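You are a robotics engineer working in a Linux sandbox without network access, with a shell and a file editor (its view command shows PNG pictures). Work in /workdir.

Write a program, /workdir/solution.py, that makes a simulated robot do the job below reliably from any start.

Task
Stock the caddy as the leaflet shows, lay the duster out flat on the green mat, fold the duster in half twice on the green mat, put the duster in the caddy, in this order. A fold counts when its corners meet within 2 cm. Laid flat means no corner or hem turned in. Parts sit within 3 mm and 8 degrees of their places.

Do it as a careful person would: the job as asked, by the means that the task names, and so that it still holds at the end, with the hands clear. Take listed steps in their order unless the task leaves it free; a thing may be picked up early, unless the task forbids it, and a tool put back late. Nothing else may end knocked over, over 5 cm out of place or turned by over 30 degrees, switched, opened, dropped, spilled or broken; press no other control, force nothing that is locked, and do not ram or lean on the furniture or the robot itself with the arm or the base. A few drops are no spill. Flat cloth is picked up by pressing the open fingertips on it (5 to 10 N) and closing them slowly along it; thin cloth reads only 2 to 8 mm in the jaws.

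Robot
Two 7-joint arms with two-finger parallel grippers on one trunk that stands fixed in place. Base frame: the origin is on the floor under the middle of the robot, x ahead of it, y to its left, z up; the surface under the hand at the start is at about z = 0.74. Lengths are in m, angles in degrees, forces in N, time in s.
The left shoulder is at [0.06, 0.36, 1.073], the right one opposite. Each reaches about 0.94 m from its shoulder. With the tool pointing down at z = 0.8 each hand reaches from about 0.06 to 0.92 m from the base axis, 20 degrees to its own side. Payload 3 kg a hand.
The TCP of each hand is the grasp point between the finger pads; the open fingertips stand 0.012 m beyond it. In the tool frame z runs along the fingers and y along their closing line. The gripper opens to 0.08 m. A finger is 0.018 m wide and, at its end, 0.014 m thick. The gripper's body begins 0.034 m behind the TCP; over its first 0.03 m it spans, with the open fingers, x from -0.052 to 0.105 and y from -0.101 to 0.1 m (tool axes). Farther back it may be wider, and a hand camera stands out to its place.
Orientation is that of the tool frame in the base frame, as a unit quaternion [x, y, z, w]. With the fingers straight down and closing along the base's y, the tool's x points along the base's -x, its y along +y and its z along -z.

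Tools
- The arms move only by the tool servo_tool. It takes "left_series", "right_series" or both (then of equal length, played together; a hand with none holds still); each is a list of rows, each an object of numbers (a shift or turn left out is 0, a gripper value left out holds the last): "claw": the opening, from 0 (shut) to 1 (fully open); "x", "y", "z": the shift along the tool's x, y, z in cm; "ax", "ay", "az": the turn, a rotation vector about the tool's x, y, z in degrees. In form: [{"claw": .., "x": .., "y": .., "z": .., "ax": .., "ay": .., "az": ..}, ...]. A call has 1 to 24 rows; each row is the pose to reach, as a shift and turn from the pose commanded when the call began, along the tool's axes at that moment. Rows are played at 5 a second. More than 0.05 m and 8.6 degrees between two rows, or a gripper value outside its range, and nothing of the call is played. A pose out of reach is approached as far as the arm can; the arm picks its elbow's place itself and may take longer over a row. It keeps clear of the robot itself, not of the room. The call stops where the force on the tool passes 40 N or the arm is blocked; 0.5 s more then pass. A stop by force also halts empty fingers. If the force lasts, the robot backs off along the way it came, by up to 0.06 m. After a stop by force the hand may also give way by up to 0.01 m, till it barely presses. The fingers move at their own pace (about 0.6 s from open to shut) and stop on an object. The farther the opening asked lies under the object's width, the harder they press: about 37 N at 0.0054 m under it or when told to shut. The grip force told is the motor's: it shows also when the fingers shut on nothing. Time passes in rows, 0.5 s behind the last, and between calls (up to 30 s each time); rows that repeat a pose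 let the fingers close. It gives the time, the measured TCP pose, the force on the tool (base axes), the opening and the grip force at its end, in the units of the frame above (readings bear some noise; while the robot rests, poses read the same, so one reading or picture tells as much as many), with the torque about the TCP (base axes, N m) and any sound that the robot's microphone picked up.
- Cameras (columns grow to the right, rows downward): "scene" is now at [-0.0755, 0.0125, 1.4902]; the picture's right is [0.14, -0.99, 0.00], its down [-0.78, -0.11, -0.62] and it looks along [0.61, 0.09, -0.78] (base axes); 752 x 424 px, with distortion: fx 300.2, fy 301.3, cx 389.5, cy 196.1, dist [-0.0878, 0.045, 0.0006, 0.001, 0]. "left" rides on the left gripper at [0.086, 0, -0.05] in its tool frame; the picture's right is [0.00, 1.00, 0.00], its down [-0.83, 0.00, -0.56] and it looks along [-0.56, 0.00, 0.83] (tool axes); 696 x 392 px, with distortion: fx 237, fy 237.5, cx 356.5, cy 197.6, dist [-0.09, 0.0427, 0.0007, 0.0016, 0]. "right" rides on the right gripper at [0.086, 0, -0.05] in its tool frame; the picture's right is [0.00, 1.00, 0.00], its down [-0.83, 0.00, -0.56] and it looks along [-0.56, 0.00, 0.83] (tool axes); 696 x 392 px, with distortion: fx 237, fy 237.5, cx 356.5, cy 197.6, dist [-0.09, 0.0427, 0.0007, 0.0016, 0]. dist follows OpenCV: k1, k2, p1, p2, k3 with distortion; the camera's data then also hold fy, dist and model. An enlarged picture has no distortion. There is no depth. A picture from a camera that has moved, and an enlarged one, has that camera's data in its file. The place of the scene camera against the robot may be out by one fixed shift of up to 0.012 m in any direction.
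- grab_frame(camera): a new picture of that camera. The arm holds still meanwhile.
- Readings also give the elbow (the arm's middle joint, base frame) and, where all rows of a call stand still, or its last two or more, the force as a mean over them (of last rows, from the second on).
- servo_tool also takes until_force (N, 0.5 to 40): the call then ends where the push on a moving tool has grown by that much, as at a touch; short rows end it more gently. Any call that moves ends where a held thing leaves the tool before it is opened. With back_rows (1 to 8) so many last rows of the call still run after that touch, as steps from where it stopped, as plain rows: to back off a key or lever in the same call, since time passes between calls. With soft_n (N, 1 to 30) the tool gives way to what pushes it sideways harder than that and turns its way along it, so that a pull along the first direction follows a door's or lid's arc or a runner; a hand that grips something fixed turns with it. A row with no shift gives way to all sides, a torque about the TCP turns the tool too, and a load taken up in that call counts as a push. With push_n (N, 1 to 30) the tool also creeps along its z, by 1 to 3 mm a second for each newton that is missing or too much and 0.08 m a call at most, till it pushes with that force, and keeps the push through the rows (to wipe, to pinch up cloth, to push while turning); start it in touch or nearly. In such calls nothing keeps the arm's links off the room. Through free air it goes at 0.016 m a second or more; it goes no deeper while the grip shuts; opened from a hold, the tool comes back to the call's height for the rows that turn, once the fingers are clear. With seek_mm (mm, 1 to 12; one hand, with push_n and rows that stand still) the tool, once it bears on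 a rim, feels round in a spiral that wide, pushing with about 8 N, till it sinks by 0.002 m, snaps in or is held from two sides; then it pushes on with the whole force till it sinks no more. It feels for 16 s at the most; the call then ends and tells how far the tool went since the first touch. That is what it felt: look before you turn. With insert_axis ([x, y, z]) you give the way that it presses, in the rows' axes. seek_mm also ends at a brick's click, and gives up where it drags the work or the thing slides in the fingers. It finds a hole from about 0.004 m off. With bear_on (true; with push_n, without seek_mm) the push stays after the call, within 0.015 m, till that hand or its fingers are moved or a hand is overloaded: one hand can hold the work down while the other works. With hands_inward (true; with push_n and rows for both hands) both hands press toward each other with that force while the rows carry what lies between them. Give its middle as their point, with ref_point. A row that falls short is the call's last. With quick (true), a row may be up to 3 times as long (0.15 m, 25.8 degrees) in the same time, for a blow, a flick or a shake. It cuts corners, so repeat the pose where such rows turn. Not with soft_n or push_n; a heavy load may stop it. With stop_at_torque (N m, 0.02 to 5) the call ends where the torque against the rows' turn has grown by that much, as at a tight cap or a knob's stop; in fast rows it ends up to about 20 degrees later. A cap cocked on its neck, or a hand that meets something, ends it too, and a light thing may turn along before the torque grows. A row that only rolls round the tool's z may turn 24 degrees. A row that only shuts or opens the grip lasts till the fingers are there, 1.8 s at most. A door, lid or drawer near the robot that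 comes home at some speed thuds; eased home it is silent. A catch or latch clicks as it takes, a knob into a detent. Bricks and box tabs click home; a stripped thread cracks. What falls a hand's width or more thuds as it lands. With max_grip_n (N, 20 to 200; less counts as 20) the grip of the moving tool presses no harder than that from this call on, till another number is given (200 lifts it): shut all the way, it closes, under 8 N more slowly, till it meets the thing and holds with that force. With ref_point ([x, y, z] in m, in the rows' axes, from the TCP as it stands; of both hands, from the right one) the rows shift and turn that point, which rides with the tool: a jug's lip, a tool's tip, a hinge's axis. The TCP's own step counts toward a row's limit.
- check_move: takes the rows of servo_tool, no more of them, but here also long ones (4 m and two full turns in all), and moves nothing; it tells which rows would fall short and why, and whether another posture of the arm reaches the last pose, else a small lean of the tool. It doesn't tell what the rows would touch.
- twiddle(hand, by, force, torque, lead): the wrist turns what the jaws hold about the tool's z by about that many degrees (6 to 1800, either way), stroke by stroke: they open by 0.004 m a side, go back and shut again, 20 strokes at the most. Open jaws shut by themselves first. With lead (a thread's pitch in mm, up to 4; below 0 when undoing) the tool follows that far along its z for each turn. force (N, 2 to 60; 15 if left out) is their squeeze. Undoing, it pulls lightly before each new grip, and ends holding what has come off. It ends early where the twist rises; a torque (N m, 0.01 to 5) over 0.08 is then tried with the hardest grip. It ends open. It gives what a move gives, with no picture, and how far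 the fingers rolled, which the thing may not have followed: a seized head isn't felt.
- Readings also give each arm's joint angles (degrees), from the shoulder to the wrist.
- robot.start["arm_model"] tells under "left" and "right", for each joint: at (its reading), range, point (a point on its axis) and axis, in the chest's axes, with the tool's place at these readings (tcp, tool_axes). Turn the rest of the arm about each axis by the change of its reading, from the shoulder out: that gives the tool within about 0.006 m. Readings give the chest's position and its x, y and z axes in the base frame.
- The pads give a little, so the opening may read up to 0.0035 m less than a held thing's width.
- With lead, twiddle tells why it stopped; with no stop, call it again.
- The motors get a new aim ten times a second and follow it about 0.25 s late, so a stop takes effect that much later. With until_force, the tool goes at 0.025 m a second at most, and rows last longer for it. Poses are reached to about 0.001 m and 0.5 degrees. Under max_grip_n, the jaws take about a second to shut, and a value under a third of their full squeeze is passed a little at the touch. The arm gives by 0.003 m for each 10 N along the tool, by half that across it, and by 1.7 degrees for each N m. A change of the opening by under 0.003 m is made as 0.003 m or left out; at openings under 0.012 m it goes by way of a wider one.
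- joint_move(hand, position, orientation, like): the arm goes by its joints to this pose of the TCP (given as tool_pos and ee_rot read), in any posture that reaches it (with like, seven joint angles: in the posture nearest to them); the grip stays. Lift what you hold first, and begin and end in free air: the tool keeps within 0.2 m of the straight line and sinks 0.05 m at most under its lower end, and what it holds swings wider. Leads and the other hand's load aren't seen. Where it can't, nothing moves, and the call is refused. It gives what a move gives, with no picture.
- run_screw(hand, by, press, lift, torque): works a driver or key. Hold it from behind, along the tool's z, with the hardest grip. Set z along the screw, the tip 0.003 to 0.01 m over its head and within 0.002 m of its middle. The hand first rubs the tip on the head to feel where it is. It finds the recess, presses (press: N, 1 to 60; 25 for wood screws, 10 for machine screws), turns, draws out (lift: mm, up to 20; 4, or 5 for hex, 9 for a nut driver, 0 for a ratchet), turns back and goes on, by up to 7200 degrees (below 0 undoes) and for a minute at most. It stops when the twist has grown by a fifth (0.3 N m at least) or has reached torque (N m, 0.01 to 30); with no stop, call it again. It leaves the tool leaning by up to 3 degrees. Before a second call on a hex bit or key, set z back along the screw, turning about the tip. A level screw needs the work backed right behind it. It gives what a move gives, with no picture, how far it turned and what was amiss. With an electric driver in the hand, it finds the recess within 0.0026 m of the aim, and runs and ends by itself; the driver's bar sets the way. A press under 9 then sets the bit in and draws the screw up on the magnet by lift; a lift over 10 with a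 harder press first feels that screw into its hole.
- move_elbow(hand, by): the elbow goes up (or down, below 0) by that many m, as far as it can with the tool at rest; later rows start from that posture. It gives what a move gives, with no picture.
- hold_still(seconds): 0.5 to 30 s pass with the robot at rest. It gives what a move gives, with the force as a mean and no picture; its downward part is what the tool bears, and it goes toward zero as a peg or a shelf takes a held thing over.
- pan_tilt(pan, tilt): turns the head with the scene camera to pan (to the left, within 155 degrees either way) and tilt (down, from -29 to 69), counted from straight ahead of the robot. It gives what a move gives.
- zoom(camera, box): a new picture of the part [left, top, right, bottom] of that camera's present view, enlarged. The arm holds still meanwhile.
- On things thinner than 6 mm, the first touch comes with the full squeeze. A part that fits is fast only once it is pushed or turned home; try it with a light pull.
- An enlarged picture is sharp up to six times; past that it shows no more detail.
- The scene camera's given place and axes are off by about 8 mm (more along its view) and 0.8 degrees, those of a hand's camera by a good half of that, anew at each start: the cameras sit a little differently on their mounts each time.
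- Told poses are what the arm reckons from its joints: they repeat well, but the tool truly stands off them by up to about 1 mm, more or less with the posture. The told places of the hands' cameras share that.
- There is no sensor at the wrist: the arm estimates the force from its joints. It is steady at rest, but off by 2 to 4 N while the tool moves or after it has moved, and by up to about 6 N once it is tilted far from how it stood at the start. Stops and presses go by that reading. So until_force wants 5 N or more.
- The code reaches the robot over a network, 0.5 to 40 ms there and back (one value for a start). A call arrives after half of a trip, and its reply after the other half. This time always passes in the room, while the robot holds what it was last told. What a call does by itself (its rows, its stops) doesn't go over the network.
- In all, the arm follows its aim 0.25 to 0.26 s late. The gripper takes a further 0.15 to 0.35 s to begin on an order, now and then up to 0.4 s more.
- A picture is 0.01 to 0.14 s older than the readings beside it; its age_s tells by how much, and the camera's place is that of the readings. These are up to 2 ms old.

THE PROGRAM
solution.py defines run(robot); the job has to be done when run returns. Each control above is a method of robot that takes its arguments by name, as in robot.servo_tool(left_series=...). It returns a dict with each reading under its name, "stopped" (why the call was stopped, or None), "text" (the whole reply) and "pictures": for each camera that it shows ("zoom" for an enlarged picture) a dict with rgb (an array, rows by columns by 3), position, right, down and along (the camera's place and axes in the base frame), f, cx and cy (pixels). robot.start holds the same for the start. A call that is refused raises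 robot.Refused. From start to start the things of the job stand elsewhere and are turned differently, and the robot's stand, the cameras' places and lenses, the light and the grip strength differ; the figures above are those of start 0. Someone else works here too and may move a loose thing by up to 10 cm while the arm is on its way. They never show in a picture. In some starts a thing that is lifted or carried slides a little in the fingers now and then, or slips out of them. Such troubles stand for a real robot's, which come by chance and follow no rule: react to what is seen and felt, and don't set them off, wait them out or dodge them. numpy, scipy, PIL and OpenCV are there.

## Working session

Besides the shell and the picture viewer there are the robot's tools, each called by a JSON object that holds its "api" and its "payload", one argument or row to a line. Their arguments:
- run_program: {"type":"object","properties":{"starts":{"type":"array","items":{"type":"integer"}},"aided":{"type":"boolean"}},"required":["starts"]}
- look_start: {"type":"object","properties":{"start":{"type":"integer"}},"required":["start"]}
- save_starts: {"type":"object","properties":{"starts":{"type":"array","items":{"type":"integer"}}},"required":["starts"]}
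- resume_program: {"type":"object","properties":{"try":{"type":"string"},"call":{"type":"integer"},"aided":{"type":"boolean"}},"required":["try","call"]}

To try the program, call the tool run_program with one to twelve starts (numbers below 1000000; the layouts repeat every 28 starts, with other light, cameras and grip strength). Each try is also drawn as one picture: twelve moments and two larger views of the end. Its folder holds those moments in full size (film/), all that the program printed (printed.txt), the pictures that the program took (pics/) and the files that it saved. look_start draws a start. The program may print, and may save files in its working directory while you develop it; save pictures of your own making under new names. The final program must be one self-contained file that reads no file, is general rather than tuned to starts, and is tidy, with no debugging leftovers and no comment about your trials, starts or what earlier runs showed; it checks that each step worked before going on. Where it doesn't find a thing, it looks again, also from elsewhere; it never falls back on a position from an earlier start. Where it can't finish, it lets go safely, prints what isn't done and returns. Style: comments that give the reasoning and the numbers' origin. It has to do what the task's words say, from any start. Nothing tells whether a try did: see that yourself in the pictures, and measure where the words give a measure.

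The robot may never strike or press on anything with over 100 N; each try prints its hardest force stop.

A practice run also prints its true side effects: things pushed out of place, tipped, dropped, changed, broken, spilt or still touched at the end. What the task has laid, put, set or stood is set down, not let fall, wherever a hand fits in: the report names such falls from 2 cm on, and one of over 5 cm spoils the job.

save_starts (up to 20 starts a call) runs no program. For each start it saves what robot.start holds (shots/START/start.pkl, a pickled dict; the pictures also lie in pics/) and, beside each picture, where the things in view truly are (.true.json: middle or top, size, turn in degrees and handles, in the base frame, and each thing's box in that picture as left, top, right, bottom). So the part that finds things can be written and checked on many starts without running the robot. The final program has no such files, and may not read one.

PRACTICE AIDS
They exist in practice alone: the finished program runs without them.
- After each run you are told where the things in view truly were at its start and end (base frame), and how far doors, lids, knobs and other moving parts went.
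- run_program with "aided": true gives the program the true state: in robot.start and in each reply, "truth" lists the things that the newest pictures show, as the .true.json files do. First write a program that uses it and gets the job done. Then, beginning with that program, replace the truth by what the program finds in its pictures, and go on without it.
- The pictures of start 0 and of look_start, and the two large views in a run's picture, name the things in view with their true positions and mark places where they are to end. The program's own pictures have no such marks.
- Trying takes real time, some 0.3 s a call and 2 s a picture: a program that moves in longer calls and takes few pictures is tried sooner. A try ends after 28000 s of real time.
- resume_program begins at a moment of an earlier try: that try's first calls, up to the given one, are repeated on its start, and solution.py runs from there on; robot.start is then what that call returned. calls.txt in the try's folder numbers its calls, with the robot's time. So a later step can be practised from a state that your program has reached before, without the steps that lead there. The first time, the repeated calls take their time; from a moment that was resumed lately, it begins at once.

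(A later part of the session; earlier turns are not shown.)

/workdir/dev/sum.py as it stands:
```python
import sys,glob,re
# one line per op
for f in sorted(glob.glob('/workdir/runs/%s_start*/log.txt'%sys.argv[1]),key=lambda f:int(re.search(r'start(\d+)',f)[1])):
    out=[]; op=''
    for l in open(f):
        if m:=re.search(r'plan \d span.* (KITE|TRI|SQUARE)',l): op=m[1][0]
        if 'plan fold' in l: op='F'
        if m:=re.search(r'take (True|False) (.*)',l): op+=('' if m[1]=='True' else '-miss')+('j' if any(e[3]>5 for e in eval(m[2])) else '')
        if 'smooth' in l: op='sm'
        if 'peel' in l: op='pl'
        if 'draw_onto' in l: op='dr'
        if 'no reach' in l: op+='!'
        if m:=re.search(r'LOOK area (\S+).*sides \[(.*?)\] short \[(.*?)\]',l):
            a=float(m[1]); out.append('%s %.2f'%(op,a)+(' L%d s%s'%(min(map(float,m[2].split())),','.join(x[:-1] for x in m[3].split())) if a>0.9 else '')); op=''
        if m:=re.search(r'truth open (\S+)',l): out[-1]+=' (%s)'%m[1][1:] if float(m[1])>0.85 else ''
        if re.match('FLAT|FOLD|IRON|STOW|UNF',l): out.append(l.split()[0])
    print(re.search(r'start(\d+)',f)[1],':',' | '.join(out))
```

{"api": "run_program", "payload": {
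  "starts": [0,1,2,3,5,7,9,11,14,15,20,23],
  "aided": true
}}

```text
start 0: the program ran to its end; ended at 770 s after 315 calls; force stops 1, the hardest at 40 N; side effects: none; picture: runs/079_start0/film.png
truly, at the start (base frame, m): graphite tube middle [0.495, 0.454, 0.767], turned -4.0 degrees; brass slide middle [0.368, 0.49, 0.77], turned 4.0 degrees; fret oil bottle middle [0.646, 0.491, 0.777], turned -171.0 degrees; string wax stick middle [0.29, 0.421, 0.774], turned -73.0 degrees; guitar polish bottle middle [0.616, 0.416, 0.785], turned 46.0 degrees; soundhole humidifier middle [0.541, 0.492, 0.777], turned 73.0 degrees; duster middle [0.69, -0.06, 0.756], its own corners [[0.599, -0.012, 0.75], [0.599, -0.071, 0.744], [0.789, -0.057, 0.741], [0.726, 0.032, 0.745]], 31% lying open; green mat top [0.437, 0.017, 0.742], turned 90.0 degrees; caddy top [0.422, 0.323, 0.746], turned 90.0 degrees; burnt valve middle [0.585, -0.322, 0.829], turned -90.0 degrees; thumb nut middle [0.585, -0.36, 0.886], turned -90.0 degrees; retainer bar middle [0.585, -0.36, 0.874], turned -90.0 degrees; pickup cover middle [0.417, 0.668, 0.751], turned -90.0 degrees; amplifier chassis middle [0.62, -0.36, 0.815], turned -90.0 degrees; burnt valve middle [0.585, -0.398, 0.829], turned -90.0 degrees; black coil middle [0.389, 0.968, 0.746], turned -90.0 degrees
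truly, at the end (base frame, m): graphite tube middle [0.495, 0.454, 0.767], turned -4.0 degrees; brass slide middle [0.368, 0.49, 0.77], turned 4.0 degrees; fret oil bottle middle [0.646, 0.491, 0.777], turned -171.0 degrees; string wax stick middle [0.29, 0.421, 0.774], turned -73.0 degrees; guitar polish bottle middle [0.616, 0.416, 0.785], turned 46.0 degrees; soundhole humidifier middle [0.541, 0.492, 0.777], turned 73.0 degrees; duster middle [0.406, 0.328, 0.751], its own corners [[0.462, 0.258, 0.747], [0.46, 0.273, 0.747], [0.461, 0.27, 0.747], [0.463, 0.259, 0.746]], 26% lying open; green mat top [0.437, 0.017, 0.742], turned 90.0 degrees; caddy top [0.422, 0.323, 0.746], turned 90.0 degrees; small pickup ring middle [0.487, -0.85, 0.757], turned 0.0 degrees; caddy middle [0.447, 0.323, 0.755], turned -90.0 degrees; parts board middle [0.567, -0.85, 0.749], turned -90.0 degrees; scrap tray middle [0.487, -0.635, 0.756], turned -90.0 degrees

start 1: the program ran to its end; ended at 764 s after 315 calls; force stops 15, the hardest at 54 N; side effects: none; picture: runs/079_start1/film.png
truly, at the start (base frame, m): graphite tube middle [0.34, 0.468, 0.767], turned 81.0 degrees; brass slide middle [0.287, 0.4, 0.77], turned -102.0 degrees; fret oil bottle middle [0.529, 0.477, 0.777], turned -50.0 degrees; string wax stick middle [0.43, 0.481, 0.774], turned 30.0 degrees; guitar polish bottle middle [0.617, 0.39, 0.785], turned 44.0 degrees; soundhole humidifier middle [0.582, 0.494, 0.777], turned -107.0 degrees; duster middle [0.75, -0.026, 0.756], its own corners [[0.706, 0.028, 0.741], [0.672, -0.032, 0.746], [0.851, -0.085, 0.741], [0.789, 0.06, 0.743]], 31% lying open; green mat top [0.437, 0.017, 0.742], turned 90.0 degrees; caddy top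 [0.422, 0.323, 0.746], turned 90.0 degrees; caddy middle [0.447, 0.323, 0.755], turned -90.0 degrees; pickup cover middle [0.417, 0.668, 0.751], turned -90.0 degrees; pole piece middle [0.547, 0.644, 0.76], turned -90.0 degrees; pole piece middle [0.547, 0.677, 0.76], turned -90.0 degrees; pole piece middle [0.597, 0.644, 0.76], turned -90.0 degrees; burnt valve middle [0.585, -0.322, 0.829], turned -90.0 degrees; pole piece middle [0.547, 0.71, 0.76], turned -90.0 degrees
truly, at the end (base frame, m): graphite tube middle [0.34, 0.468, 0.767], turned 81.0 degrees; brass slide middle [0.287, 0.4, 0.77], turned -102.0 degrees; fret oil bottle middle [0.529, 0.477, 0.777], turned -50.0 degrees; string wax stick middle [0.43, 0.481, 0.774], turned 30.0 degrees; guitar polish bottle middle [0.617, 0.39, 0.785], turned 44.0 degrees; soundhole humidifier middle [0.582, 0.494, 0.777], turned -107.0 degrees; duster middle [0.584, -0.015, 0.761], its own corners [[0.437, 0.003, 0.743], [0.635, 0.012, 0.742], [0.645, -0.045, 0.748], [0.637, -0.062, 0.74]], 25% lying open; green mat top [0.437, 0.017, 0.742], turned 90.0 degrees; caddy top [0.422, 0.323, 0.746], turned 90.0 degrees; small pickup ring middle [0.487, -0.85, 0.757], turned 0.0 degrees; parts board middle [0.567, -0.85, 0.749], turned -90.0 degrees; thumb nut middle [0.585, -0.36, 0.886], turned -90.0 degrees; burnt valve middle [0.585, -0.322, 0.829], turned -90.0 degrees; retainer bar middle [0.585, -0.36, 0.874], turned -90.0 degrees; scrap tray middle [0.487, -0.635, 0.756], turned -90.0 degrees
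time cap

start 2: the program ran to its end; ended at 944 s after 364 calls; force stops 0; side effects: none; picture: runs/079_start2/film.png
truly, at the start (base frame, m): graphite tube middle [0.292, 0.54, 0.767], turned -44.0 degrees; brass slide middle [0.341, 0.575, 0.77], turned 46.0 degrees; fret oil bottle middle [0.555, 0.57, 0.777], turned -100.0 degrees; string wax stick middle [0.615, 0.42, 0.774], turned 86.0 degrees; guitar polish bottle middle [0.491, 0.599, 0.785], turned -91.0 degrees; soundhole humidifier middle [0.656, 0.535, 0.777], turned -101.0 degrees; duster middle [0.748, 0.074, 0.76], its own corners [[0.673, 0.127, 0.741], [0.677, 0.07, 0.744], [0.845, 0.007, 0.741], [0.813, 0.14, 0.743]], 29% lying open; green mat top [0.437, 0.117, 0.742], turned 90.0 degrees; caddy top [0.422, 0.423, 0.746], turned 90.0 degrees; caddy middle [0.447, 0.423, 0.755], turned -90.0 degrees; pickup cover middle [0.417, 0.768, 0.751], turned -90.0 degrees; pole piece middle [0.547, 0.744, 0.76], turned -90.0 degrees; pole piece middle [0.597, 0.744, 0.76], turned -90.0 degrees; pole piece middle [0.547, 0.777, 0.76], turned -90.0 degrees; burnt valve middle [0.585, -0.222, 0.829], turned -90.0 degrees; thumb nut middle [0.585, -0.26, 0.886], turned -90.0 degrees
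truly, at the end (base frame, m): graphite tube middle [0.292, 0.54, 0.767], turned -44.0 degrees; brass slide middle [0.341, 0.575, 0.77], turned 46.0 degrees; fret oil bottle middle [0.555, 0.57, 0.777], turned -100.0 degrees; string wax stick middle [0.615, 0.42, 0.774], turned 86.0 degrees; guitar polish bottle middle [0.491, 0.599, 0.785], turned -91.0 degrees; soundhole humidifier middle [0.656, 0.535, 0.777], turned -101.0 degrees; duster middle [0.404, 0.431, 0.752], its own corners [[0.469, 0.38, 0.747], [0.462, 0.393, 0.751], [0.44, 0.344, 0.747], [0.475, 0.385, 0.747]], 25% lying open; green mat top [0.437, 0.117, 0.742], turned 90.0 degrees; caddy top [0.422, 0.423, 0.746], turned 90.0 degrees; caddy middle [0.447, 0.423, 0.755], turned -90.0 degrees; small pickup ring middle [0.487, -0.75, 0.757], turned 0.0 degrees; parts board middle [0.567, -0.75, 0.749], turned -90.0 degrees; leaflet middle [0.789, 0.393, 0.873], turned -92.0 degrees

start 3: the program ran to its end; ended at 855 s after 341 calls; force stops 1, the hardest at 40 N; side effects: none; picture: runs/079_start3/film.png
truly, at the start (base frame, m): graphite tube middle [0.574, 0.564, 0.767], turned 92.0 degrees; brass slide middle [0.293, 0.61, 0.77], turned -137.0 degrees; fret oil bottle middle [0.657, 0.544, 0.777], turned 169.0 degrees; string wax stick middle [0.637, 0.613, 0.774], turned -113.0 degrees; guitar polish bottle middle [0.628, 0.478, 0.785], turned -66.0 degrees; soundhole humidifier middle [0.492, 0.576, 0.777], turned 9.0 degrees; duster middle [0.708, 0.075, 0.754], its own corners [[0.655, 0.1, 0.741], [0.63, 0.028, 0.741], [0.818, 0.053, 0.741], [0.767, 0.169, 0.743]], 32% lying open; green mat top [0.437, 0.117, 0.742], turned 90.0 degrees; caddy top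 [0.422, 0.423, 0.746], turned 90.0 degrees; burnt valve middle [0.585, -0.222, 0.829], turned -90.0 degrees; thumb nut middle [0.585, -0.26, 0.886], turned -90.0 degrees; retainer bar middle [0.585, -0.26, 0.874], turned -90.0 degrees; caddy middle [0.447, 0.423, 0.755], turned -90.0 degrees; amplifier chassis middle [0.62, -0.26, 0.815], turned -90.0 degrees; burnt valve middle [0.585, -0.298, 0.829], turned -90.0 degrees; pickup cover middle [0.417, 0.768, 0.751], turned -90.0 degrees
truly, at the end (base frame, m): graphite tube middle [0.574, 0.564, 0.767], turned 92.0 degrees; brass slide middle [0.293, 0.61, 0.77], turned -137.0 degrees; fret oil bottle middle [0.657, 0.544, 0.777], turned 169.0 degrees; string wax stick middle [0.637, 0.613, 0.774], turned -113.0 degrees; guitar polish bottle middle [0.628, 0.478, 0.785], turned -66.0 degrees; soundhole humidifier middle [0.492, 0.576, 0.777], turned 9.0 degrees; duster middle [0.413, 0.427, 0.75], its own corners [[0.483, 0.373, 0.747], [0.472, 0.371, 0.755], [0.464, 0.362, 0.749], [0.464, 0.37, 0.765]], 26% lying open; green mat top [0.437, 0.117, 0.742], turned 90.0 degrees; caddy top [0.422, 0.423, 0.746], turned 90.0 degrees; caddy middle [0.447, 0.423, 0.755], turned -90.0 degrees; small pickup ring middle [0.487, -0.75, 0.757], turned 0.0 degrees; parts board middle [0.567, -0.75, 0.749], turned -90.0 degrees; leaflet middle [0.791, 0.41, 0.873], turned -90.0 degrees

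start 5: the program ran to its end; ended at 667 s after 268 calls; force stops 1, the hardest at 40 N; side effects: none; picture: runs/079_start5/film.png
truly, at the start (base frame, m): graphite tube middle [0.637, 0.48, 0.767], turned -71.0 degrees; brass slide middle [0.49, 0.474, 0.77], turned -140.0 degrees; fret oil bottle middle [0.626, 0.355, 0.777], turned 111.0 degrees; string wax stick middle [0.275, 0.37, 0.774], turned 50.0 degrees; guitar polish bottle middle [0.411, 0.468, 0.785], turned -171.0 degrees; soundhole humidifier middle [0.637, 0.427, 0.777], turned -179.0 degrees; duster middle [0.684, -0.017, 0.754], its own corners [[0.626, 0.032, 0.741], [0.588, -0.039, 0.751], [0.789, -0.014, 0.741], [0.694, 0.076, 0.743]], 34% lying open; green mat top [0.437, 0.017, 0.742], turned 90.0 degrees; caddy top [0.422, 0.323, 0.746], turned 90.0 degrees; pickup cover middle [0.417, 0.668, 0.751], turned -90.0 degrees; black coil middle [0.389, 0.968, 0.746], turned -90.0 degrees; pole piece middle [0.547, 0.743, 0.76], turned -90.0 degrees; pole piece middle [0.547, 0.71, 0.76], turned -90.0 degrees; pole piece middle [0.547, 0.677, 0.76], turned -90.0 degrees; leaflet middle [0.793, 0.302, 0.873], turned -90.0 degrees; pole piece middle [0.547, 0.644, 0.76], turned -90.0 degrees
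truly, at the end (base frame, m): graphite tube middle [0.637, 0.48, 0.767], turned -71.0 degrees; brass slide middle [0.49, 0.474, 0.77], turned -140.0 degrees; fret oil bottle middle [0.626, 0.355, 0.777], turned 111.0 degrees; string wax stick middle [0.275, 0.37, 0.774], turned 50.0 degrees; guitar polish bottle middle [0.411, 0.468, 0.785], turned -171.0 degrees; soundhole humidifier middle [0.637, 0.427, 0.777], turned -179.0 degrees; duster middle [0.409, 0.325, 0.753], its own corners [[0.46, 0.28, 0.755], [0.464, 0.266, 0.75], [0.464, 0.25, 0.747], [0.452, 0.256, 0.75]], 24% lying open; green mat top [0.437, 0.017, 0.742], turned 90.0 degrees; caddy top [0.422, 0.323, 0.746], turned 90.0 degrees; small pickup ring middle [0.487, -0.85, 0.757], turned 0.0 degrees; caddy middle [0.447, 0.323, 0.755], turned -90.0 degrees; parts board middle [0.567, -0.85, 0.749], turned -90.0 degrees; scrap tray middle [0.487, -0.635, 0.756], turned -90.0 degrees

start 7: the program ran to its end; ended at 818 s after 341 calls; force stops 2, the hardest at 40 N; side effects: none; picture: runs/079_start7/film.png
truly, at the start (base frame, m): graphite tube middle [0.416, 0.451, 0.767], turned 87.0 degrees; brass slide middle [0.343, 0.46, 0.77], turned 114.0 degrees; fret oil bottle middle [0.488, 0.495, 0.777], turned -86.0 degrees; string wax stick middle [0.54, 0.474, 0.774], turned 119.0 degrees; guitar polish bottle middle [0.399, 0.494, 0.785], turned -89.0 degrees; soundhole humidifier middle [0.616, 0.476, 0.777], turned -87.0 degrees; duster middle [0.778, -0.019, 0.756], its own corners [[0.716, 0.052, 0.743], [0.693, -0.016, 0.745], [0.875, -0.045, 0.741], [0.8, 0.076, 0.742]], 33% lying open; green mat top [0.487, 0.017, 0.742], turned 90.0 degrees; caddy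 top [0.472, 0.323, 0.746], turned 90.0 degrees; pickup cover middle [0.467, 0.668, 0.751], turned -90.0 degrees; pole piece middle [0.597, 0.644, 0.76], turned -90.0 degrees; pole piece middle [0.597, 0.677, 0.76], turned -90.0 degrees; caddy middle [0.497, 0.323, 0.755], turned -90.0 degrees; pole piece middle [0.647, 0.644, 0.76], turned -90.0 degrees; pole piece middle [0.597, 0.71, 0.76], turned -90.0 degrees; pole piece middle [0.647, 0.677, 0.76], turned -90.0 degrees
truly, at the end (base frame, m): graphite tube middle [0.416, 0.451, 0.767], turned 87.0 degrees; brass slide middle [0.343, 0.46, 0.77], turned 114.0 degrees; fret oil bottle middle [0.488, 0.495, 0.777], turned -86.0 degrees; string wax stick middle [0.54, 0.474, 0.774], turned 119.0 degrees; guitar polish bottle middle [0.399, 0.494, 0.785], turned -89.0 degrees; soundhole humidifier middle [0.616, 0.476, 0.777], turned -87.0 degrees; duster middle [0.458, 0.339, 0.752], its own corners [[0.522, 0.285, 0.75], [0.508, 0.31, 0.755], [0.516, 0.28, 0.747], [0.483, 0.262, 0.759]], 25% lying open; green mat top [0.487, 0.017, 0.742], turned 90.0 degrees; caddy top [0.472, 0.323, 0.746], turned 90.0 degrees; small pickup ring middle [0.537, -0.85, 0.757], turned 0.0 degrees; caddy middle [0.497, 0.323, 0.755], turned -90.0 degrees; parts board middle [0.617, -0.85, 0.749], turned -90.0 degrees; scrap tray middle [0.537, -0.635, 0.756], turned -90.0 degrees

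start 9: the program ran to its end; ended at 808 s after 329 calls; force stops 0; side effects: none; picture: runs/079_start9/film.png
truly, at the start (base frame, m): graphite tube middle [0.325, 0.472, 0.767], turned -47.0 degrees; brass slide middle [0.285, 0.327, 0.77], turned 140.0 degrees; fret oil bottle middle [0.392, 0.514, 0.777], turned -164.0 degrees; string wax stick middle [0.55, 0.465, 0.774], turned -121.0 degrees; guitar polish bottle middle [0.605, 0.498, 0.785], turned -97.0 degrees; soundhole humidifier middle [0.627, 0.339, 0.777], turned -127.0 degrees; duster middle [0.694, 0.008, 0.755], its own corners [[0.612, 0.078, 0.755], [0.611, 0.015, 0.746], [0.778, -0.025, 0.741], [0.695, 0.099, 0.749]], 33% lying open; green mat top [0.437, 0.017, 0.742], turned 90.0 degrees; caddy top [0.422, 0.323, 0.746], turned 90.0 degrees; caddy middle [0.447, 0.323, 0.755], turned -90.0 degrees; pole piece middle [0.547, 0.644, 0.76], turned -90.0 degrees; pole piece middle [0.597, 0.644, 0.76], turned -90.0 degrees; pickup cover middle [0.417, 0.668, 0.751], turned -90.0 degrees; pole piece middle [0.547, 0.677, 0.76], turned -90.0 degrees; pole piece middle [0.597, 0.677, 0.76], turned -90.0 degrees; pole piece middle [0.547, 0.71, 0.76], turned -90.0 degrees
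truly, at the end (base frame, m): graphite tube middle [0.325, 0.472, 0.767], turned -47.0 degrees; brass slide middle [0.285, 0.327, 0.77], turned 140.0 degrees; fret oil bottle middle [0.392, 0.514, 0.777], turned -164.0 degrees; string wax stick middle [0.55, 0.465, 0.774], turned -121.0 degrees; guitar polish bottle middle [0.605, 0.498, 0.785], turned -97.0 degrees; soundhole humidifier middle [0.627, 0.339, 0.777], turned -127.0 degrees; duster middle [0.406, 0.338, 0.751], its own corners [[0.465, 0.279, 0.755], [0.458, 0.287, 0.758], [0.45, 0.275, 0.766], [0.464, 0.267, 0.751]], 25% lying open; green mat top [0.437, 0.017, 0.742], turned 90.0 degrees; caddy top [0.422, 0.323, 0.746], turned 90.0 degrees; small pickup ring middle [0.487, -0.85, 0.757], turned 0.0 degrees; caddy middle [0.447, 0.323, 0.755], turned -90.0 degrees; parts board middle [0.567, -0.85, 0.749], turned -90.0 degrees; pickup cover middle [0.417, 0.668, 0.751], turned -90.0 degrees; pole piece middle [0.547, 0.644, 0.76], turned -90.0 degrees; scrap tray middle [0.487, -0.635, 0.756], turned -90.0 degrees; pole piece middle [0.547, 0.677, 0.76], turned -90.0 degrees

start 11: the program ran to its end; ended at 676 s after 268 calls; force stops 1, the hardest at 40 N; side effects: none; picture: runs/079_start11/film.png
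truly, at the start (base frame, m): graphite tube middle [0.457, 0.592, 0.767], turned 80.0 degrees; brass slide middle [0.348, 0.562, 0.77], turned -138.0 degrees; fret oil bottle middle [0.286, 0.496, 0.777], turned 31.0 degrees; string wax stick middle [0.522, 0.576, 0.774], turned 78.0 degrees; guitar polish bottle middle [0.612, 0.502, 0.785], turned 2.0 degrees; soundhole humidifier middle [0.592, 0.591, 0.777], turned 84.0 degrees; duster middle [0.734, 0.07, 0.756], its own corners [[0.685, 0.096, 0.741], [0.635, 0.05, 0.753], [0.829, 0.048, 0.743], [0.755, 0.165, 0.742]], 34% lying open; green mat top [0.437, 0.117, 0.742], turned 90.0 degrees; caddy top [0.422, 0.423, 0.746], turned 90.0 degrees; caddy middle [0.447, 0.423, 0.755], turned -90.0 degrees; burnt valve middle [0.585, -0.222, 0.829], turned -90.0 degrees; thumb nut middle [0.585, -0.26, 0.886], turned -90.0 degrees; retainer bar middle [0.585, -0.26, 0.874], turned -90.0 degrees; pickup cover middle [0.417, 0.768, 0.751], turned -90.0 degrees; pole piece middle [0.547, 0.744, 0.76], turned -90.0 degrees; burnt valve middle [0.585, -0.298, 0.829], turned -90.0 degrees
truly, at the end (base frame, m): graphite tube middle [0.457, 0.592, 0.767], turned 80.0 degrees; brass slide middle [0.348, 0.562, 0.77], turned -138.0 degrees; fret oil bottle middle [0.286, 0.496, 0.777], turned 31.0 degrees; string wax stick middle [0.522, 0.576, 0.774], turned 78.0 degrees; guitar polish bottle middle [0.612, 0.502, 0.785], turned 2.0 degrees; soundhole humidifier middle [0.592, 0.591, 0.777], turned 84.0 degrees; duster middle [0.407, 0.426, 0.75], its own corners [[0.459, 0.352, 0.75], [0.467, 0.38, 0.755], [0.46, 0.364, 0.756], [0.47, 0.374, 0.747]], 27% lying open; green mat top [0.437, 0.117, 0.742], turned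 90.0 degrees; caddy top [0.422, 0.423, 0.746], turned 90.0 degrees; caddy middle [0.447, 0.423, 0.755], turned -90.0 degrees; small pickup ring middle [0.487, -0.75, 0.757], turned 0.0 degrees; parts board middle [0.567, -0.75, 0.749], turned -90.0 degrees; leaflet middle [0.792, 0.404, 0.873], turned -90.0 degrees

start 14: the program ran to its end; ended at 806 s after 330 calls; force stops 0; side effects: none; picture: runs/079_start14/film.png
truly, at the start (base frame, m): graphite tube middle [0.66, 0.592, 0.767], turned -173.0 degrees; brass slide middle [0.458, 0.623, 0.77], turned -165.0 degrees; fret oil bottle middle [0.521, 0.616, 0.777], turned 9.0 degrees; string wax stick middle [0.66, 0.635, 0.774], turned -116.0 degrees; guitar polish bottle middle [0.664, 0.446, 0.785], turned -166.0 degrees; soundhole humidifier middle [0.707, 0.603, 0.777], turned 29.0 degrees; duster middle [0.775, 0.093, 0.754], its own corners [[0.725, 0.155, 0.741], [0.673, 0.104, 0.752], [0.881, 0.059, 0.741], [0.804, 0.184, 0.742]], 36% lying open; green mat top [0.487, 0.167, 0.742], turned 90.0 degrees; caddy top [0.472, 0.473, 0.746], turned 90.0 degrees; thumb nut middle [0.635, -0.21, 0.886], turned -90.0 degrees; burnt valve middle [0.635, -0.172, 0.829], turned -90.0 degrees; retainer bar middle [0.635, -0.21, 0.874], turned -90.0 degrees; burnt valve middle [0.635, -0.248, 0.829], turned -90.0 degrees; pickup cover middle [0.467, 0.818, 0.751], turned -90.0 degrees; amplifier chassis middle [0.67, -0.21, 0.815], turned -90.0 degrees
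truly, at the end (base frame, m): graphite tube middle [0.66, 0.592, 0.767], turned -173.0 degrees; brass slide middle [0.458, 0.623, 0.77], turned -165.0 degrees; fret oil bottle middle [0.521, 0.616, 0.777], turned 9.0 degrees; string wax stick middle [0.66, 0.635, 0.774], turned -116.0 degrees; guitar polish bottle middle [0.664, 0.446, 0.785], turned -166.0 degrees; soundhole humidifier middle [0.707, 0.603, 0.777], turned 29.0 degrees; duster middle [0.451, 0.488, 0.752], its own corners [[0.393, 0.429, 0.754], [0.404, 0.425, 0.765], [0.392, 0.426, 0.747], [0.387, 0.445, 0.748]], 24% lying open; green mat top [0.487, 0.167, 0.742], turned 90.0 degrees; caddy top [0.472, 0.473, 0.746], turned 90.0 degrees; caddy middle [0.497, 0.473, 0.755], turned -90.0 degrees; small pickup ring middle [0.537, -0.7, 0.757], turned 0.0 degrees; leaflet middle [0.841, 0.46, 0.873], turned -90.0 degrees; parts board middle [0.617, -0.7, 0.749], turned -90.0 degrees

start 15: the program ran to its end; ended at 650 s after 274 calls; force stops 0; side effects: none; picture: runs/079_start15/film.png
truly, at the start (base frame, m): graphite tube middle [0.338, 0.555, 0.767], turned -62.0 degrees; brass slide middle [0.554, 0.639, 0.77], turned 101.0 degrees; fret oil bottle middle [0.416, 0.612, 0.777], turned -14.0 degrees; string wax stick middle [0.702, 0.552, 0.774], turned 74.0 degrees; guitar polish bottle middle [0.604, 0.636, 0.785], turned 71.0 degrees; soundhole humidifier middle [0.68, 0.453, 0.777], turned 178.0 degrees; duster middle [0.795, 0.123, 0.756], its own corners [[0.753, 0.192, 0.741], [0.712, 0.139, 0.75], [0.892, 0.085, 0.741], [0.846, 0.201, 0.744]], 30% lying open; green mat top [0.487, 0.167, 0.742], turned 90.0 degrees; caddy top [0.472, 0.473, 0.746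], turned 90.0 degrees; caddy middle [0.497, 0.473, 0.755], turned -90.0 degrees; pickup cover middle [0.467, 0.818, 0.751], turned -90.0 degrees; pole piece middle [0.597, 0.794, 0.76], turned -90.0 degrees; thumb nut middle [0.635, -0.21, 0.886], turned -90.0 degrees; burnt valve middle [0.635, -0.172, 0.829], turned -90.0 degrees; retainer bar middle [0.635, -0.21, 0.874], turned -90.0 degrees; pole piece middle [0.597, 0.827, 0.76], turned -90.0 degrees
truly, at the end (base frame, m): graphite tube middle [0.338, 0.555, 0.767], turned -62.0 degrees; brass slide middle [0.554, 0.639, 0.77], turned 101.0 degrees; fret oil bottle middle [0.416, 0.612, 0.777], turned -14.0 degrees; string wax stick middle [0.702, 0.552, 0.774], turned 74.0 degrees; guitar polish bottle middle [0.604, 0.636, 0.785], turned 71.0 degrees; soundhole humidifier middle [0.68, 0.453, 0.777], turned 178.0 degrees; duster middle [0.461, 0.492, 0.752], its own corners [[0.513, 0.429, 0.763], [0.515, 0.43, 0.75], [0.524, 0.435, 0.747], [0.512, 0.454, 0.748]], 24% lying open; green mat top [0.487, 0.167, 0.742], turned 90.0 degrees; caddy top [0.472, 0.473, 0.746], turned 90.0 degrees; caddy middle [0.497, 0.473, 0.755], turned -90.0 degrees; small pickup ring middle [0.537, -0.7, 0.757], turned 0.0 degrees; leaflet middle [0.85, 0.447, 0.873], turned -90.0 degrees; parts board middle [0.617, -0.7, 0.749], turned -90.0 degrees

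start 20: the program ran to its end; ended at 1020 s after 407 calls; force stops 2, the hardest at 40 N; side effects: none; picture: runs/079_start20/film.png
truly, at the start (base frame, m): graphite tube middle [0.635, 0.532, 0.767], turned 176.0 degrees; brass slide middle [0.371, 0.584, 0.77], turned 89.0 degrees; fret oil bottle middle [0.437, 0.58, 0.777], turned -27.0 degrees; string wax stick middle [0.308, 0.571, 0.774], turned 111.0 degrees; guitar polish bottle middle [0.531, 0.57, 0.785], turned 85.0 degrees; soundhole humidifier middle [0.644, 0.583, 0.777], turned 3.0 degrees; duster middle [0.72, 0.078, 0.755], its own corners [[0.651, 0.129, 0.744], [0.623, 0.054, 0.747], [0.816, 0.08, 0.742], [0.71, 0.166, 0.743]], 33% lying open; green mat top [0.437, 0.117, 0.742], turned 90.0 degrees; caddy top [0.422, 0.423, 0.746], turned 90.0 degrees; caddy middle [0.447, 0.423, 0.755], turned -90.0 degrees; pole piece middle [0.547, 0.744, 0.76], turned -90.0 degrees; pickup cover middle [0.417, 0.768, 0.751], turned -90.0 degrees; burnt valve middle [0.585, -0.222, 0.829], turned -90.0 degrees; pole piece middle [0.597, 0.744, 0.76], turned -90.0 degrees; pole piece middle [0.547, 0.777, 0.76], turned -90.0 degrees; thumb nut middle [0.585, -0.26, 0.886], turned -90.0 degrees
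truly, at the end (base frame, m): graphite tube middle [0.635, 0.532, 0.767], turned 176.0 degrees; brass slide middle [0.371, 0.584, 0.77], turned 89.0 degrees; fret oil bottle middle [0.437, 0.58, 0.777], turned -27.0 degrees; string wax stick middle [0.308, 0.571, 0.774], turned 111.0 degrees; guitar polish bottle middle [0.531, 0.57, 0.785], turned 85.0 degrees; soundhole humidifier middle [0.644, 0.583, 0.777], turned 3.0 degrees; duster middle [0.41, 0.43, 0.752], its own corners [[0.464, 0.376, 0.765], [0.457, 0.385, 0.75], [0.475, 0.381, 0.758], [0.47, 0.385, 0.753]], 24% lying open; green mat top [0.437, 0.117, 0.742], turned 90.0 degrees; caddy top [0.422, 0.423, 0.746], turned 90.0 degrees; caddy middle [0.447, 0.423, 0.755], turned -90.0 degrees; small pickup ring middle [0.487, -0.75, 0.757], turned 0.0 degrees; parts board middle [0.567, -0.75, 0.749], turned -90.0 degrees

start 23: the program ran to its end; ended at 683 s after 270 calls; force stops 0; side effects: none; picture: runs/079_start23/film.png
truly, at the start (base frame, m): graphite tube middle [0.289, 0.598, 0.767], turned -177.0 degrees; brass slide middle [0.329, 0.693, 0.77], turned 158.0 degrees; fret oil bottle middle [0.489, 0.727, 0.777], turned 28.0 degrees; string wax stick middle [0.622, 0.563, 0.774], turned -96.0 degrees; guitar polish bottle middle [0.629, 0.677, 0.785], turned -176.0 degrees; soundhole humidifier middle [0.606, 0.618, 0.777], turned -70.0 degrees; duster middle [0.696, 0.164, 0.755], its own corners [[0.643, 0.24, 0.741], [0.604, 0.177, 0.747], [0.795, 0.106, 0.741], [0.738, 0.237, 0.742]], 29% lying open; green mat top [0.437, 0.217, 0.742], turned 90.0 degrees; caddy top [0.422, 0.523, 0.746], turned 90.0 degrees; thumb nut middle [0.585, -0.16, 0.886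], turned -90.0 degrees; retainer bar middle [0.585, -0.16, 0.874], turned -90.0 degrees; burnt valve middle [0.585, -0.122, 0.829], turned -90.0 degrees; burnt valve middle [0.585, -0.198, 0.829], turned -90.0 degrees; amplifier chassis middle [0.62, -0.16, 0.815], turned -90.0 degrees; pickup cover middle [0.417, 0.868, 0.751], turned -90.0 degrees
truly, at the end (base frame, m): graphite tube middle [0.289, 0.598, 0.767], turned -177.0 degrees; brass slide middle [0.329, 0.693, 0.77], turned 158.0 degrees; fret oil bottle middle [0.489, 0.727, 0.777], turned 28.0 degrees; string wax stick middle [0.622, 0.563, 0.774], turned -96.0 degrees; guitar polish bottle middle [0.629, 0.677, 0.785], turned -176.0 degrees; soundhole humidifier middle [0.606, 0.618, 0.777], turned -70.0 degrees; duster middle [0.407, 0.533, 0.751], its own corners [[0.457, 0.47, 0.76], [0.464, 0.471, 0.747], [0.469, 0.474, 0.749], [0.463, 0.482, 0.757]], 25% lying open; green mat top [0.437, 0.217, 0.742], turned 90.0 degrees; caddy top [0.422, 0.523, 0.746], turned 90.0 degrees; caddy middle [0.447, 0.523, 0.755], turned -90.0 degrees; small pickup ring middle [0.487, -0.65, 0.757], turned 0.0 degrees; pickup cover middle [0.417, 0.868, 0.751], turned -90.0 degrees; pole piece middle [0.547, 0.844, 0.76], turned -90.0 degrees; pole piece middle [0.597, 0.844, 0.76], turned -90.0 degrees; pole piece middle [0.547, 0.877, 0.76], turned -90.0 degrees; parts board middle [0.567, -0.65, 0.749], turned -90.0 degrees
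```

```bash
cd /workdir && for n in 0 1 2 3 5 7 9 11 14 15 20 23; do f=runs/079_start$n/log.txt; echo "== $n $(grep VARIANT $f | cut -c1-9) F1: $(grep -B2 '^FOLD1' $f | tr '\n' ' ' | sed -E 's/.*LOOK area ([0-9.]+).*sides (\[[^]]*\]) short (\[[^]]*\]).*gaps (\[[^]]*\]).*/\1 \4/')"; grep RESULT $f | cut -c8- | sed 's/, /,/g'; done; python3 dev/sum.py 079 | cut -c1-260
```

```text
== 0 VARIANT 2 F1: 0.519 [253, 250, 9, 10, 251, 248]
fold2 gap 20 (16) (0,0,z12) (2,3,z17) (-1,7,z15) (-1,16,z25) area 0.265 [129,128,129,129] [2,2,4,2]
skim gap 12 (9) (0,0,z9) (1,1,z14) (0,6,z12) (-3,8,z18) area 0.265 [128,128,130,129] [2,1,3,2]
turn_over gap 8 (7) (0,0,z5) (-4,2,z3) (-2,4,z3) (-4,5,z3) area 0.263 [127,129,130,128] [1,6,2,2]
stow gap 15 (15) (0,0,z7) (-1,0,z6) (0,12,z7) (0,15,z7) area 0.270 [134,124,130,130] [4,4,2,0]
== 1 VARIANT 1 F1: 
== 2 VARIANT 1 F1: 0.530 [239, 265, 31, 10, 229, 255]
fold2 gap 41 (30) (0,0,z3) (-6,16,z15) (-15,6,z22) (-12,28,z31) area 0.269 [139,129,129,124] [2,7,2,1]
skim gap 30 (22) (0,0,z3) (-9,14,z10) (-17,5,z14) (-18,14,z24) area 0.273 [139,129,129,127] [3,8,1,1]
crimp gap 36 (30) (0,0,z3) (-9,16,z11) (-8,6,z24) (-23,20,z24) area 0.267 [140,129,130,123] [13,9,2,1]
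skim gap 32 (29) (0,0,z3) (-10,15,z8) (-10,2,z18) (-26,13,z18) area 0.270 [141,129,130,124] [7,10,2,1]
turn_over gap 55 (55) (0,0,z3) (-26,37,z11) (-31,26,z3) (-44,31,z3) area 0.258 [120,132,135,124] [13,18,11,6]
stow gap 53 (53) (0,0,z7) (-29,43,z11) (-34,29,z7) (-41,33,z7) area 0.265 [123,138,138,121] [11,16,13,5]
== 3 VARIANT 2 F1: 0.520 [12, 261, 253, 251, 244, 17]
fold2 gap 27 (18) (0,0,z3) (8,-7,z5) (2,0,z4) (0,9,z25) area 0.264 [128,127,127,131] [7,2,2,0]
skim gap 17 (11) (0,0,z3) (7,-6,z5) (1,1,z4) (0,1,z18) area 0.263 [129,126,127,132] [7,2,1,0]
turn_over gap 28 (24) (0,0,z20) (0,-4,z5) (-8,5,z11) (-18,10,z3) area 0.276 [143,135,127,126] [3,18,0,3]
stow gap 26 (21) (0,0,z25) (0,-7,z9) (-7,0,z15) (-18,2,z7) area 0.284 [146,132,130,129] [2,13,2,3]
== 5 VARIANT 2 F1: 0.516 [248, 251, 11, 5, 252, 255]
fold2 gap 25 (12) (0,0,z3) (0,3,z6) (-4,9,z14) (1,12,z25) area 0.265 [129,127,131,127] [1,2,4,1]
skim gap 18 (10) (0,0,z3) (0,3,z6) (-4,8,z11) (-1,9,z18) area 0.266 [129,128,132,126] [1,2,6,1]
turn_over gap 11 (11) (0,0,z11) (-5,9,z11) (-8,1,z7) (-8,1,z3) area 0.251 [128,118,130,125] [3,3,1,1]
stow gap 31 (30) (0,0,z10) (-9,23,z15) (-12,9,z10) (-11,-6,z7) area 0.255 [125,127,127,122] [4,3,1,2]
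== 7 VARIANT 0 F1: 0.521 [243, 247, 10, 12, 235, 239]
fold2 gap 32 (19) (0,0,z5) (-9,-8,z6) (2,2,z7) (-6,10,z32) area 0.268 [127,129,134,129] [1,1,8,1]
skim gap 21 (18) (0,0,z4) (-9,-8,z6) (0,6,z6) (-6,-10,z17) area 0.262 [129,127,127,129] [1,2,3,2]
turn_over gap 30 (30) (0,0,z11) (-20,8,z5) (-4,30,z11) (-12,10,z4) area 0.263 [127,124,126,142] [3,12,6,5]
crimp gap 31 (30) (0,0,z15) (-24,2,z3) (-10,29,z9) (-17,1,z3) area 0.249 [129,110,126,137] [7,1,4,2]
skim gap 36 (36) (0,0,z7) (-26,5,z3) (-13,34,z9) (-20,6,z3) area 0.253 [129,115,126,136] [5,1,3,2]
stow gap 54 (54) (0,0,z19) (-40,19,z10) (-29,45,z15) (-34,15,z7) area 0.258 [130,123,128,127] [5,17,5,3]
== 9 VARIANT 0 F1: 0.518 [251, 251, 7, 14, 248, 248]
fold2 gap 32 (24) (0,0,z3) (-2,-1,z4) (-15,6,z5) (-8,21,z25) area 0.273 [142,129,129,125] [5,9,1,2]
skim gap 24 (16) (0,0,z3) (-2,-1,z3) (-15,5,z4) (-11,10,z22) area 0.274 [142,131,129,125] [4,9,1,2]
turn_over gap 20 (15) (0,0,z17) (-6,1,z11) (-15,-3,z9) (-15,0,z3) area 0.258 [137,124,124,123] [8,3,1,2]
crimp gap 36 (18) (0,0,z35) (-4,-8,z27) (-8,-15,z3) (-11,-11,z3) area 0.253 [141,110,126,134] [21,1,1,1]
skim gap 28 (11) (0,0,z29) (-2,-3,z21) (-11,2,z3) (-2,4,z3) area 0.257 [139,118,126,128] [16,1,1,0]
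stow gap 22 (20) (0,0,z26) (-9,11,z18) (-15,2,z15) (-12,-9,z11) area 0.258 [139,124,125,122] [10,4,1,2]
== 11 VARIANT 2 F1: 0.532 [247, 248, 8, 12, 243, 243]
fold2 gap 16 (15) (0,0,z5) (-6,5,z6) (-3,-6,z14) (0,9,z18) area 0.270 [128,127,131,135] [5,6,1,2]
skim gap 14 (14) (0,0,z4) (-5,5,z4) (-3,-8,z9) (-4,2,z14) area 0.272 [130,128,130,134] [5,5,1,1]
turn_over gap 29 (29) (0,0,z15) (-5,2,z10) (9,-11,z3) (-8,11,z9) area 0.273 [132,140,129,128] [2,17,3,2]
stow gap 29 (29) (0,0,z16) (-9,14,z15) (3,-11,z10) (-11,8,z7) area 0.281 [133,143,130,130] [4,13,1,5]
== 14 VARIANT 1 F1: 0.523 [8, 251, 247, 245, 241, 10]
fold2 gap 33 (30) (0,0,z5) (1,-4,z12) (-8,6,z19) (-3,26,z25) area 0.272 [139,127,128,130] [1,9,2,3]
skim gap 23 (16) (0,0,z6) (1,-3,z9) (-9,7,z15) (-4,12,z26) area 0.271 [140,127,126,130] [2,9,2,2]
crimp gap 33 (25) (0,0,z5) (0,-1,z11) (-8,8,z24) (-8,22,z28) area 0.269 [136,121,130,135] [7,8,1,1]
skim gap 25 (15) (0,0,z3) (1,-7,z3) (-9,-12,z17) (-11,-3,z25) area 0.267 [138,116,130,136] [8,1,1,2]
turn_over gap 22 (14) (0,0,z20) (-3,-3,z17) (-9,2,z3) (-10,7,z3) area 0.269 [135,132,126,127] [9,3,0,0]
stow gap 31 (26) (0,0,z25) (-10,4,z14) (-13,20,z8) (-11,1,z7) area 0.252 [138,123,129,114] [5,6,3,4]
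== 15 VARIANT 0 F1: 0.517 [31, 256, 238, 242, 224, 17]
fold2 gap 54 (50) (0,0,z3) (2,14,z26) (-2,17,z41) (7,50,z21) area 0.258 [129,123,134,123] [2,3,4,1]
skim gap 12 (11) (0,0,z3) (-2,6,z9) (-4,-4,z14) (2,3,z14) area 0.268 [129,123,135,132] [2,3,1,10]
turn_over gap 17 (13) (0,0,z19) (-1,2,z10) (-7,-5,z4) (-1,6,z8) area 0.256 [131,124,128,124] [6,3,3,0]
crimp gap 28 (24) (0,0,z34) (-2,-8,z26) (-11,-11,z19) (10,0,z8) area 0.255 [134,117,129,133] [19,1,1,2]
skim gap 32 (31) (0,0,z24) (0,0,z9) (-8,-4,z3) (8,23,z2) area 0.256 [135,120,128,128] [16,2,2,1]
stow gap 29 (25) (0,0,z23) (-2,0,z10) (-11,5,z7) (0,25,z8) area 0.259 [139,122,127,119] [2,9,1,0]
== 20 VARIANT 1 F1: 0.528 [9, 251, 247, 246, 243, 11]
fold2 gap 18 (13) (0,0,z4) (-3,2,z11) (-11,2,z12) (0,8,z20) area 0.274 [138,131,130,130] [5,13,0,2]
skim gap 12 (12) (0,0,z4) (-4,1,z7) (-12,0,z7) (-2,4,z15) area 0.275 [139,131,129,130] [5,13,0,1]
crimp gap 14 (13) (0,0,z10) (9,-2,z19) (-4,0,z23) (1,6,z20) area 0.259 [129,134,131,117] [2,5,3,2]
skim gap 21 (20) (0,0,z8) (12,-4,z5) (-4,-15,z11) (-1,-7,z14) area 0.275 [135,131,132,129] [5,11,2,0]
turn_over gap 20 (20) (0,0,z22) (7,0,z6) (-8,-11,z9) (-4,3,z8) area 0.262 [137,121,125,129] [11,3,2,1]
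stow gap 20 (18) (0,0,z25) (6,9,z10) (-11,3,z18) (-6,8,z13) area 0.253 [142,117,123,123] [11,5,2,0]
== 23 VARIANT 0 F1: 0.528 [251, 249, 8, 11, 250, 248]
fold2 gap 21 (16) (0,0,z3) (-2,-1,z5) (-13,-3,z9) (-2,8,z22) area 0.267 [136,131,127,125] [1,11,1,1]
skim gap 15 (14) (0,0,z3) (-2,0,z4) (-13,-3,z9) (-6,0,z16) area 0.270 [137,132,127,126] [1,12,1,1]
turn_over gap 14 (14) (0,0,z8) (-5,2,z7) (-14,-1,z4) (-12,1,z4) area 0.256 [134,122,123,126] [9,2,1,1]
crimp gap 21 (13) (0,0,z25) (-3,-5,z23) (-11,-6,z9) (-8,-3,z5) area 0.247 [137,106,127,134] [20,1,1,2]
skim gap 31 (24) (0,0,z21) (-4,0,z18) (-14,4,z3) (-12,21,z2) area 0.252 [135,115,127,127] [14,1,1,2]
stow gap 16 (13) (0,0,z20) (-8,10,z17) (-12,1,z9) (-7,0,z7) area 0.254 [135,118,129,121] [8,6,1,2]
0 :  0.33 | K-missj 0.33 | K-missj 0.34 | K-missj 0.35 | Kj 0.45 | Tj 0.61 | S 0.86 | sm 0.90 | sm 0.93 L209 s1,2,1,6 (.88) | S 1.02 L251 s6,0,7,2 (.97) | FLAT | F 0.52 | FOLD1 | F 0.27 | FOLD2 |  0.27 | F 0.26 | j 0.27
1 :  0.32 | K 0.39 | T 0.42 | T-missj 0.44 | T 0.44 | pl 0.44 | S 0.34 | S-missj 0.32 | S 0.42 | K 0.44 | K 0.45 | Kj 0.45 | K 0.32 | K 0.32 | K 0.22 | K 0.24 | UNFINISHED
2 :  0.29 | K 0.58 | Tj 0.57 | S 0.86 | sm!! 1.00 L247 s5,5,7,17 (.95) | sm 1.00 L247 s5,4,7,17 (.95) | S 1.02 L251 s1,4,16,6 (.97) | sm! 1.02 L250 s1,4,16,6 (.97) | Sj 1.00 L242 s7,3,0,16 (.95) | sm! 1.01 L245 s6,4,0,18 (.97) | S 1.03 L249 s7,5,16,0 (.98) | s
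3 :  0.33 | K 0.38 | Kj 0.54 | T 0.41 | pl 0.39 | S 0.39 | S 0.91 L223 s1,0,10,0 (.87) | sm 1.00 L239 s20,1,11,1 (.95) | sm 1.02 L248 s17,1,11,1 (.96) | Sj 1.03 L252 s2,10,0,9 (.97) | sm 1.03 L252 s2,2,0,4 (.98) | dr 1.04 L253 s2,3,1,5 (.98) | FLAT | F 0.52 | 
5 :  0.34 | K 0.53 | Tj 0.53 | pl 0.46 | S 0.90 L217 s9,6,5,5 (.86) | sm 0.84 | S 1.01 L249 s4,2,3,2 (.96) | sm 1.01 L249 s4,2,3,2 (.96) | FLAT | F 0.52 | FOLD1 | F 0.27 | FOLD2 |  0.27 | F 0.25 | j 0.26
7 :  0.34 | K 0.45 | K 0.52 | T 0.58 | S 0.85 | sm 0.93 L223 s4,0,2,6 (.89) | sm 0.99 L238 s5,1,15,7 (.95) | sm! 1.00 L241 s5,1,12,7 (.96) | sm! 1.01 L244 s5,4,12,7 (.96) | S 1.02 L253 s2,4,3,9 (.97) | sm 1.02 L252 s2,4,3,4 (.97) | FLAT | F 0.52 | FOLD1 | Fj 0
9 :  0.34 | K 0.58 | Tj 0.49 | pl 0.48 | S 0.86 | sm 0.85 | S 0.88 | sm 1.02 L252 s15,3,3,6 (.98) | sm 1.02 L252 s16,2,3,6 (.98) | S 1.02 L248 s1,6,4,1 (.97) | FLAT | F 0.52 | FOLD1 | F 0.27 | FOLD2 |  0.27 | Fj 0.26 | F 0.25 |  0.26 |  0.26
11 :  0.35 | K 0.52 | T 0.56 | S-missj 0.55 | S 0.90 (.87) | sm 0.93 L227 s0,3,7,2 (.89) | sm 0.93 L227 s1,4,6,0 (.89) | Sj 1.04 L253 s1,3,8,5 (.0) | FLAT | F 0.53 | FOLD1 | F 0.27 | FOLD2 |  0.27 | Fj 0.27 |  0.28
14 :  0.38 | K 0.43 | T 0.55 | S-missj 0.56 | S 0.88 | sm 1.02 L251 s5,3,11,9 (.98) | sm! 1.02 L252 s5,3,11,7 (.98) | S 0.99 L245 s4,11,3,6 (.94) | sm 1.03 L250 s4,13,3,6 (.97) | Sj 0.91 L213 s6,1,0,3 (.87) | sm 1.03 L251 s4,2,8,2 (.98) | FLAT | F 0.52 | FOLD1
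15 :  0.30 | K 0.47 | K-missj 0.47 | Kj 0.35 | T 0.47 | pl 0.46 | S 0.81 | S 1.01 L249 s10,0,5,2 (.95) | sm 1.01 L249 s9,1,6,2 (.96) | dr 1.01 L245 s9,3,7,3 (.96) | FLAT | F 0.52 | FOLD1 | F 0.26 | FOLD2 |  0.27 | Fj 0.26 | F 0.26 |  0.26 | j 0.26
20 :  0.34 | K 0.53 | T 0.50 | pl 0.45 | S 0.47 | S 0.49 | K 0.61 | T 0.61 | S 0.90 | sm 0.93 L219 s1,5,4,1 (.88) | sm 1.04 L252 s3,5,4,17 (.98) | sm 1.03 L253 s3,5,4,17 (.98) | S 1.04 L251 s3,4,13,4 (.99) | sm 1.04 L251 s3,4,9,5 (.99) | sm 1.04 L251 s3,4,9,5 
23 :  0.30 | Kj 0.54 | T 0.51 | pl 0.48 | S 0.93 L217 s4,8,5,6 (.87) | sm! 0.93 L220 s7,7,7,5 (.88) | S 1.00 L245 s33,7,2,5 (.95) | sm 1.03 L253 s2,4,2,4 (.98) | FLAT | F 0.53 | FOLD1 | F 0.27 | FOLD2 |  0.27 | Fj 0.26 | Fj 0.25 |  0.25 | j 0.25
```

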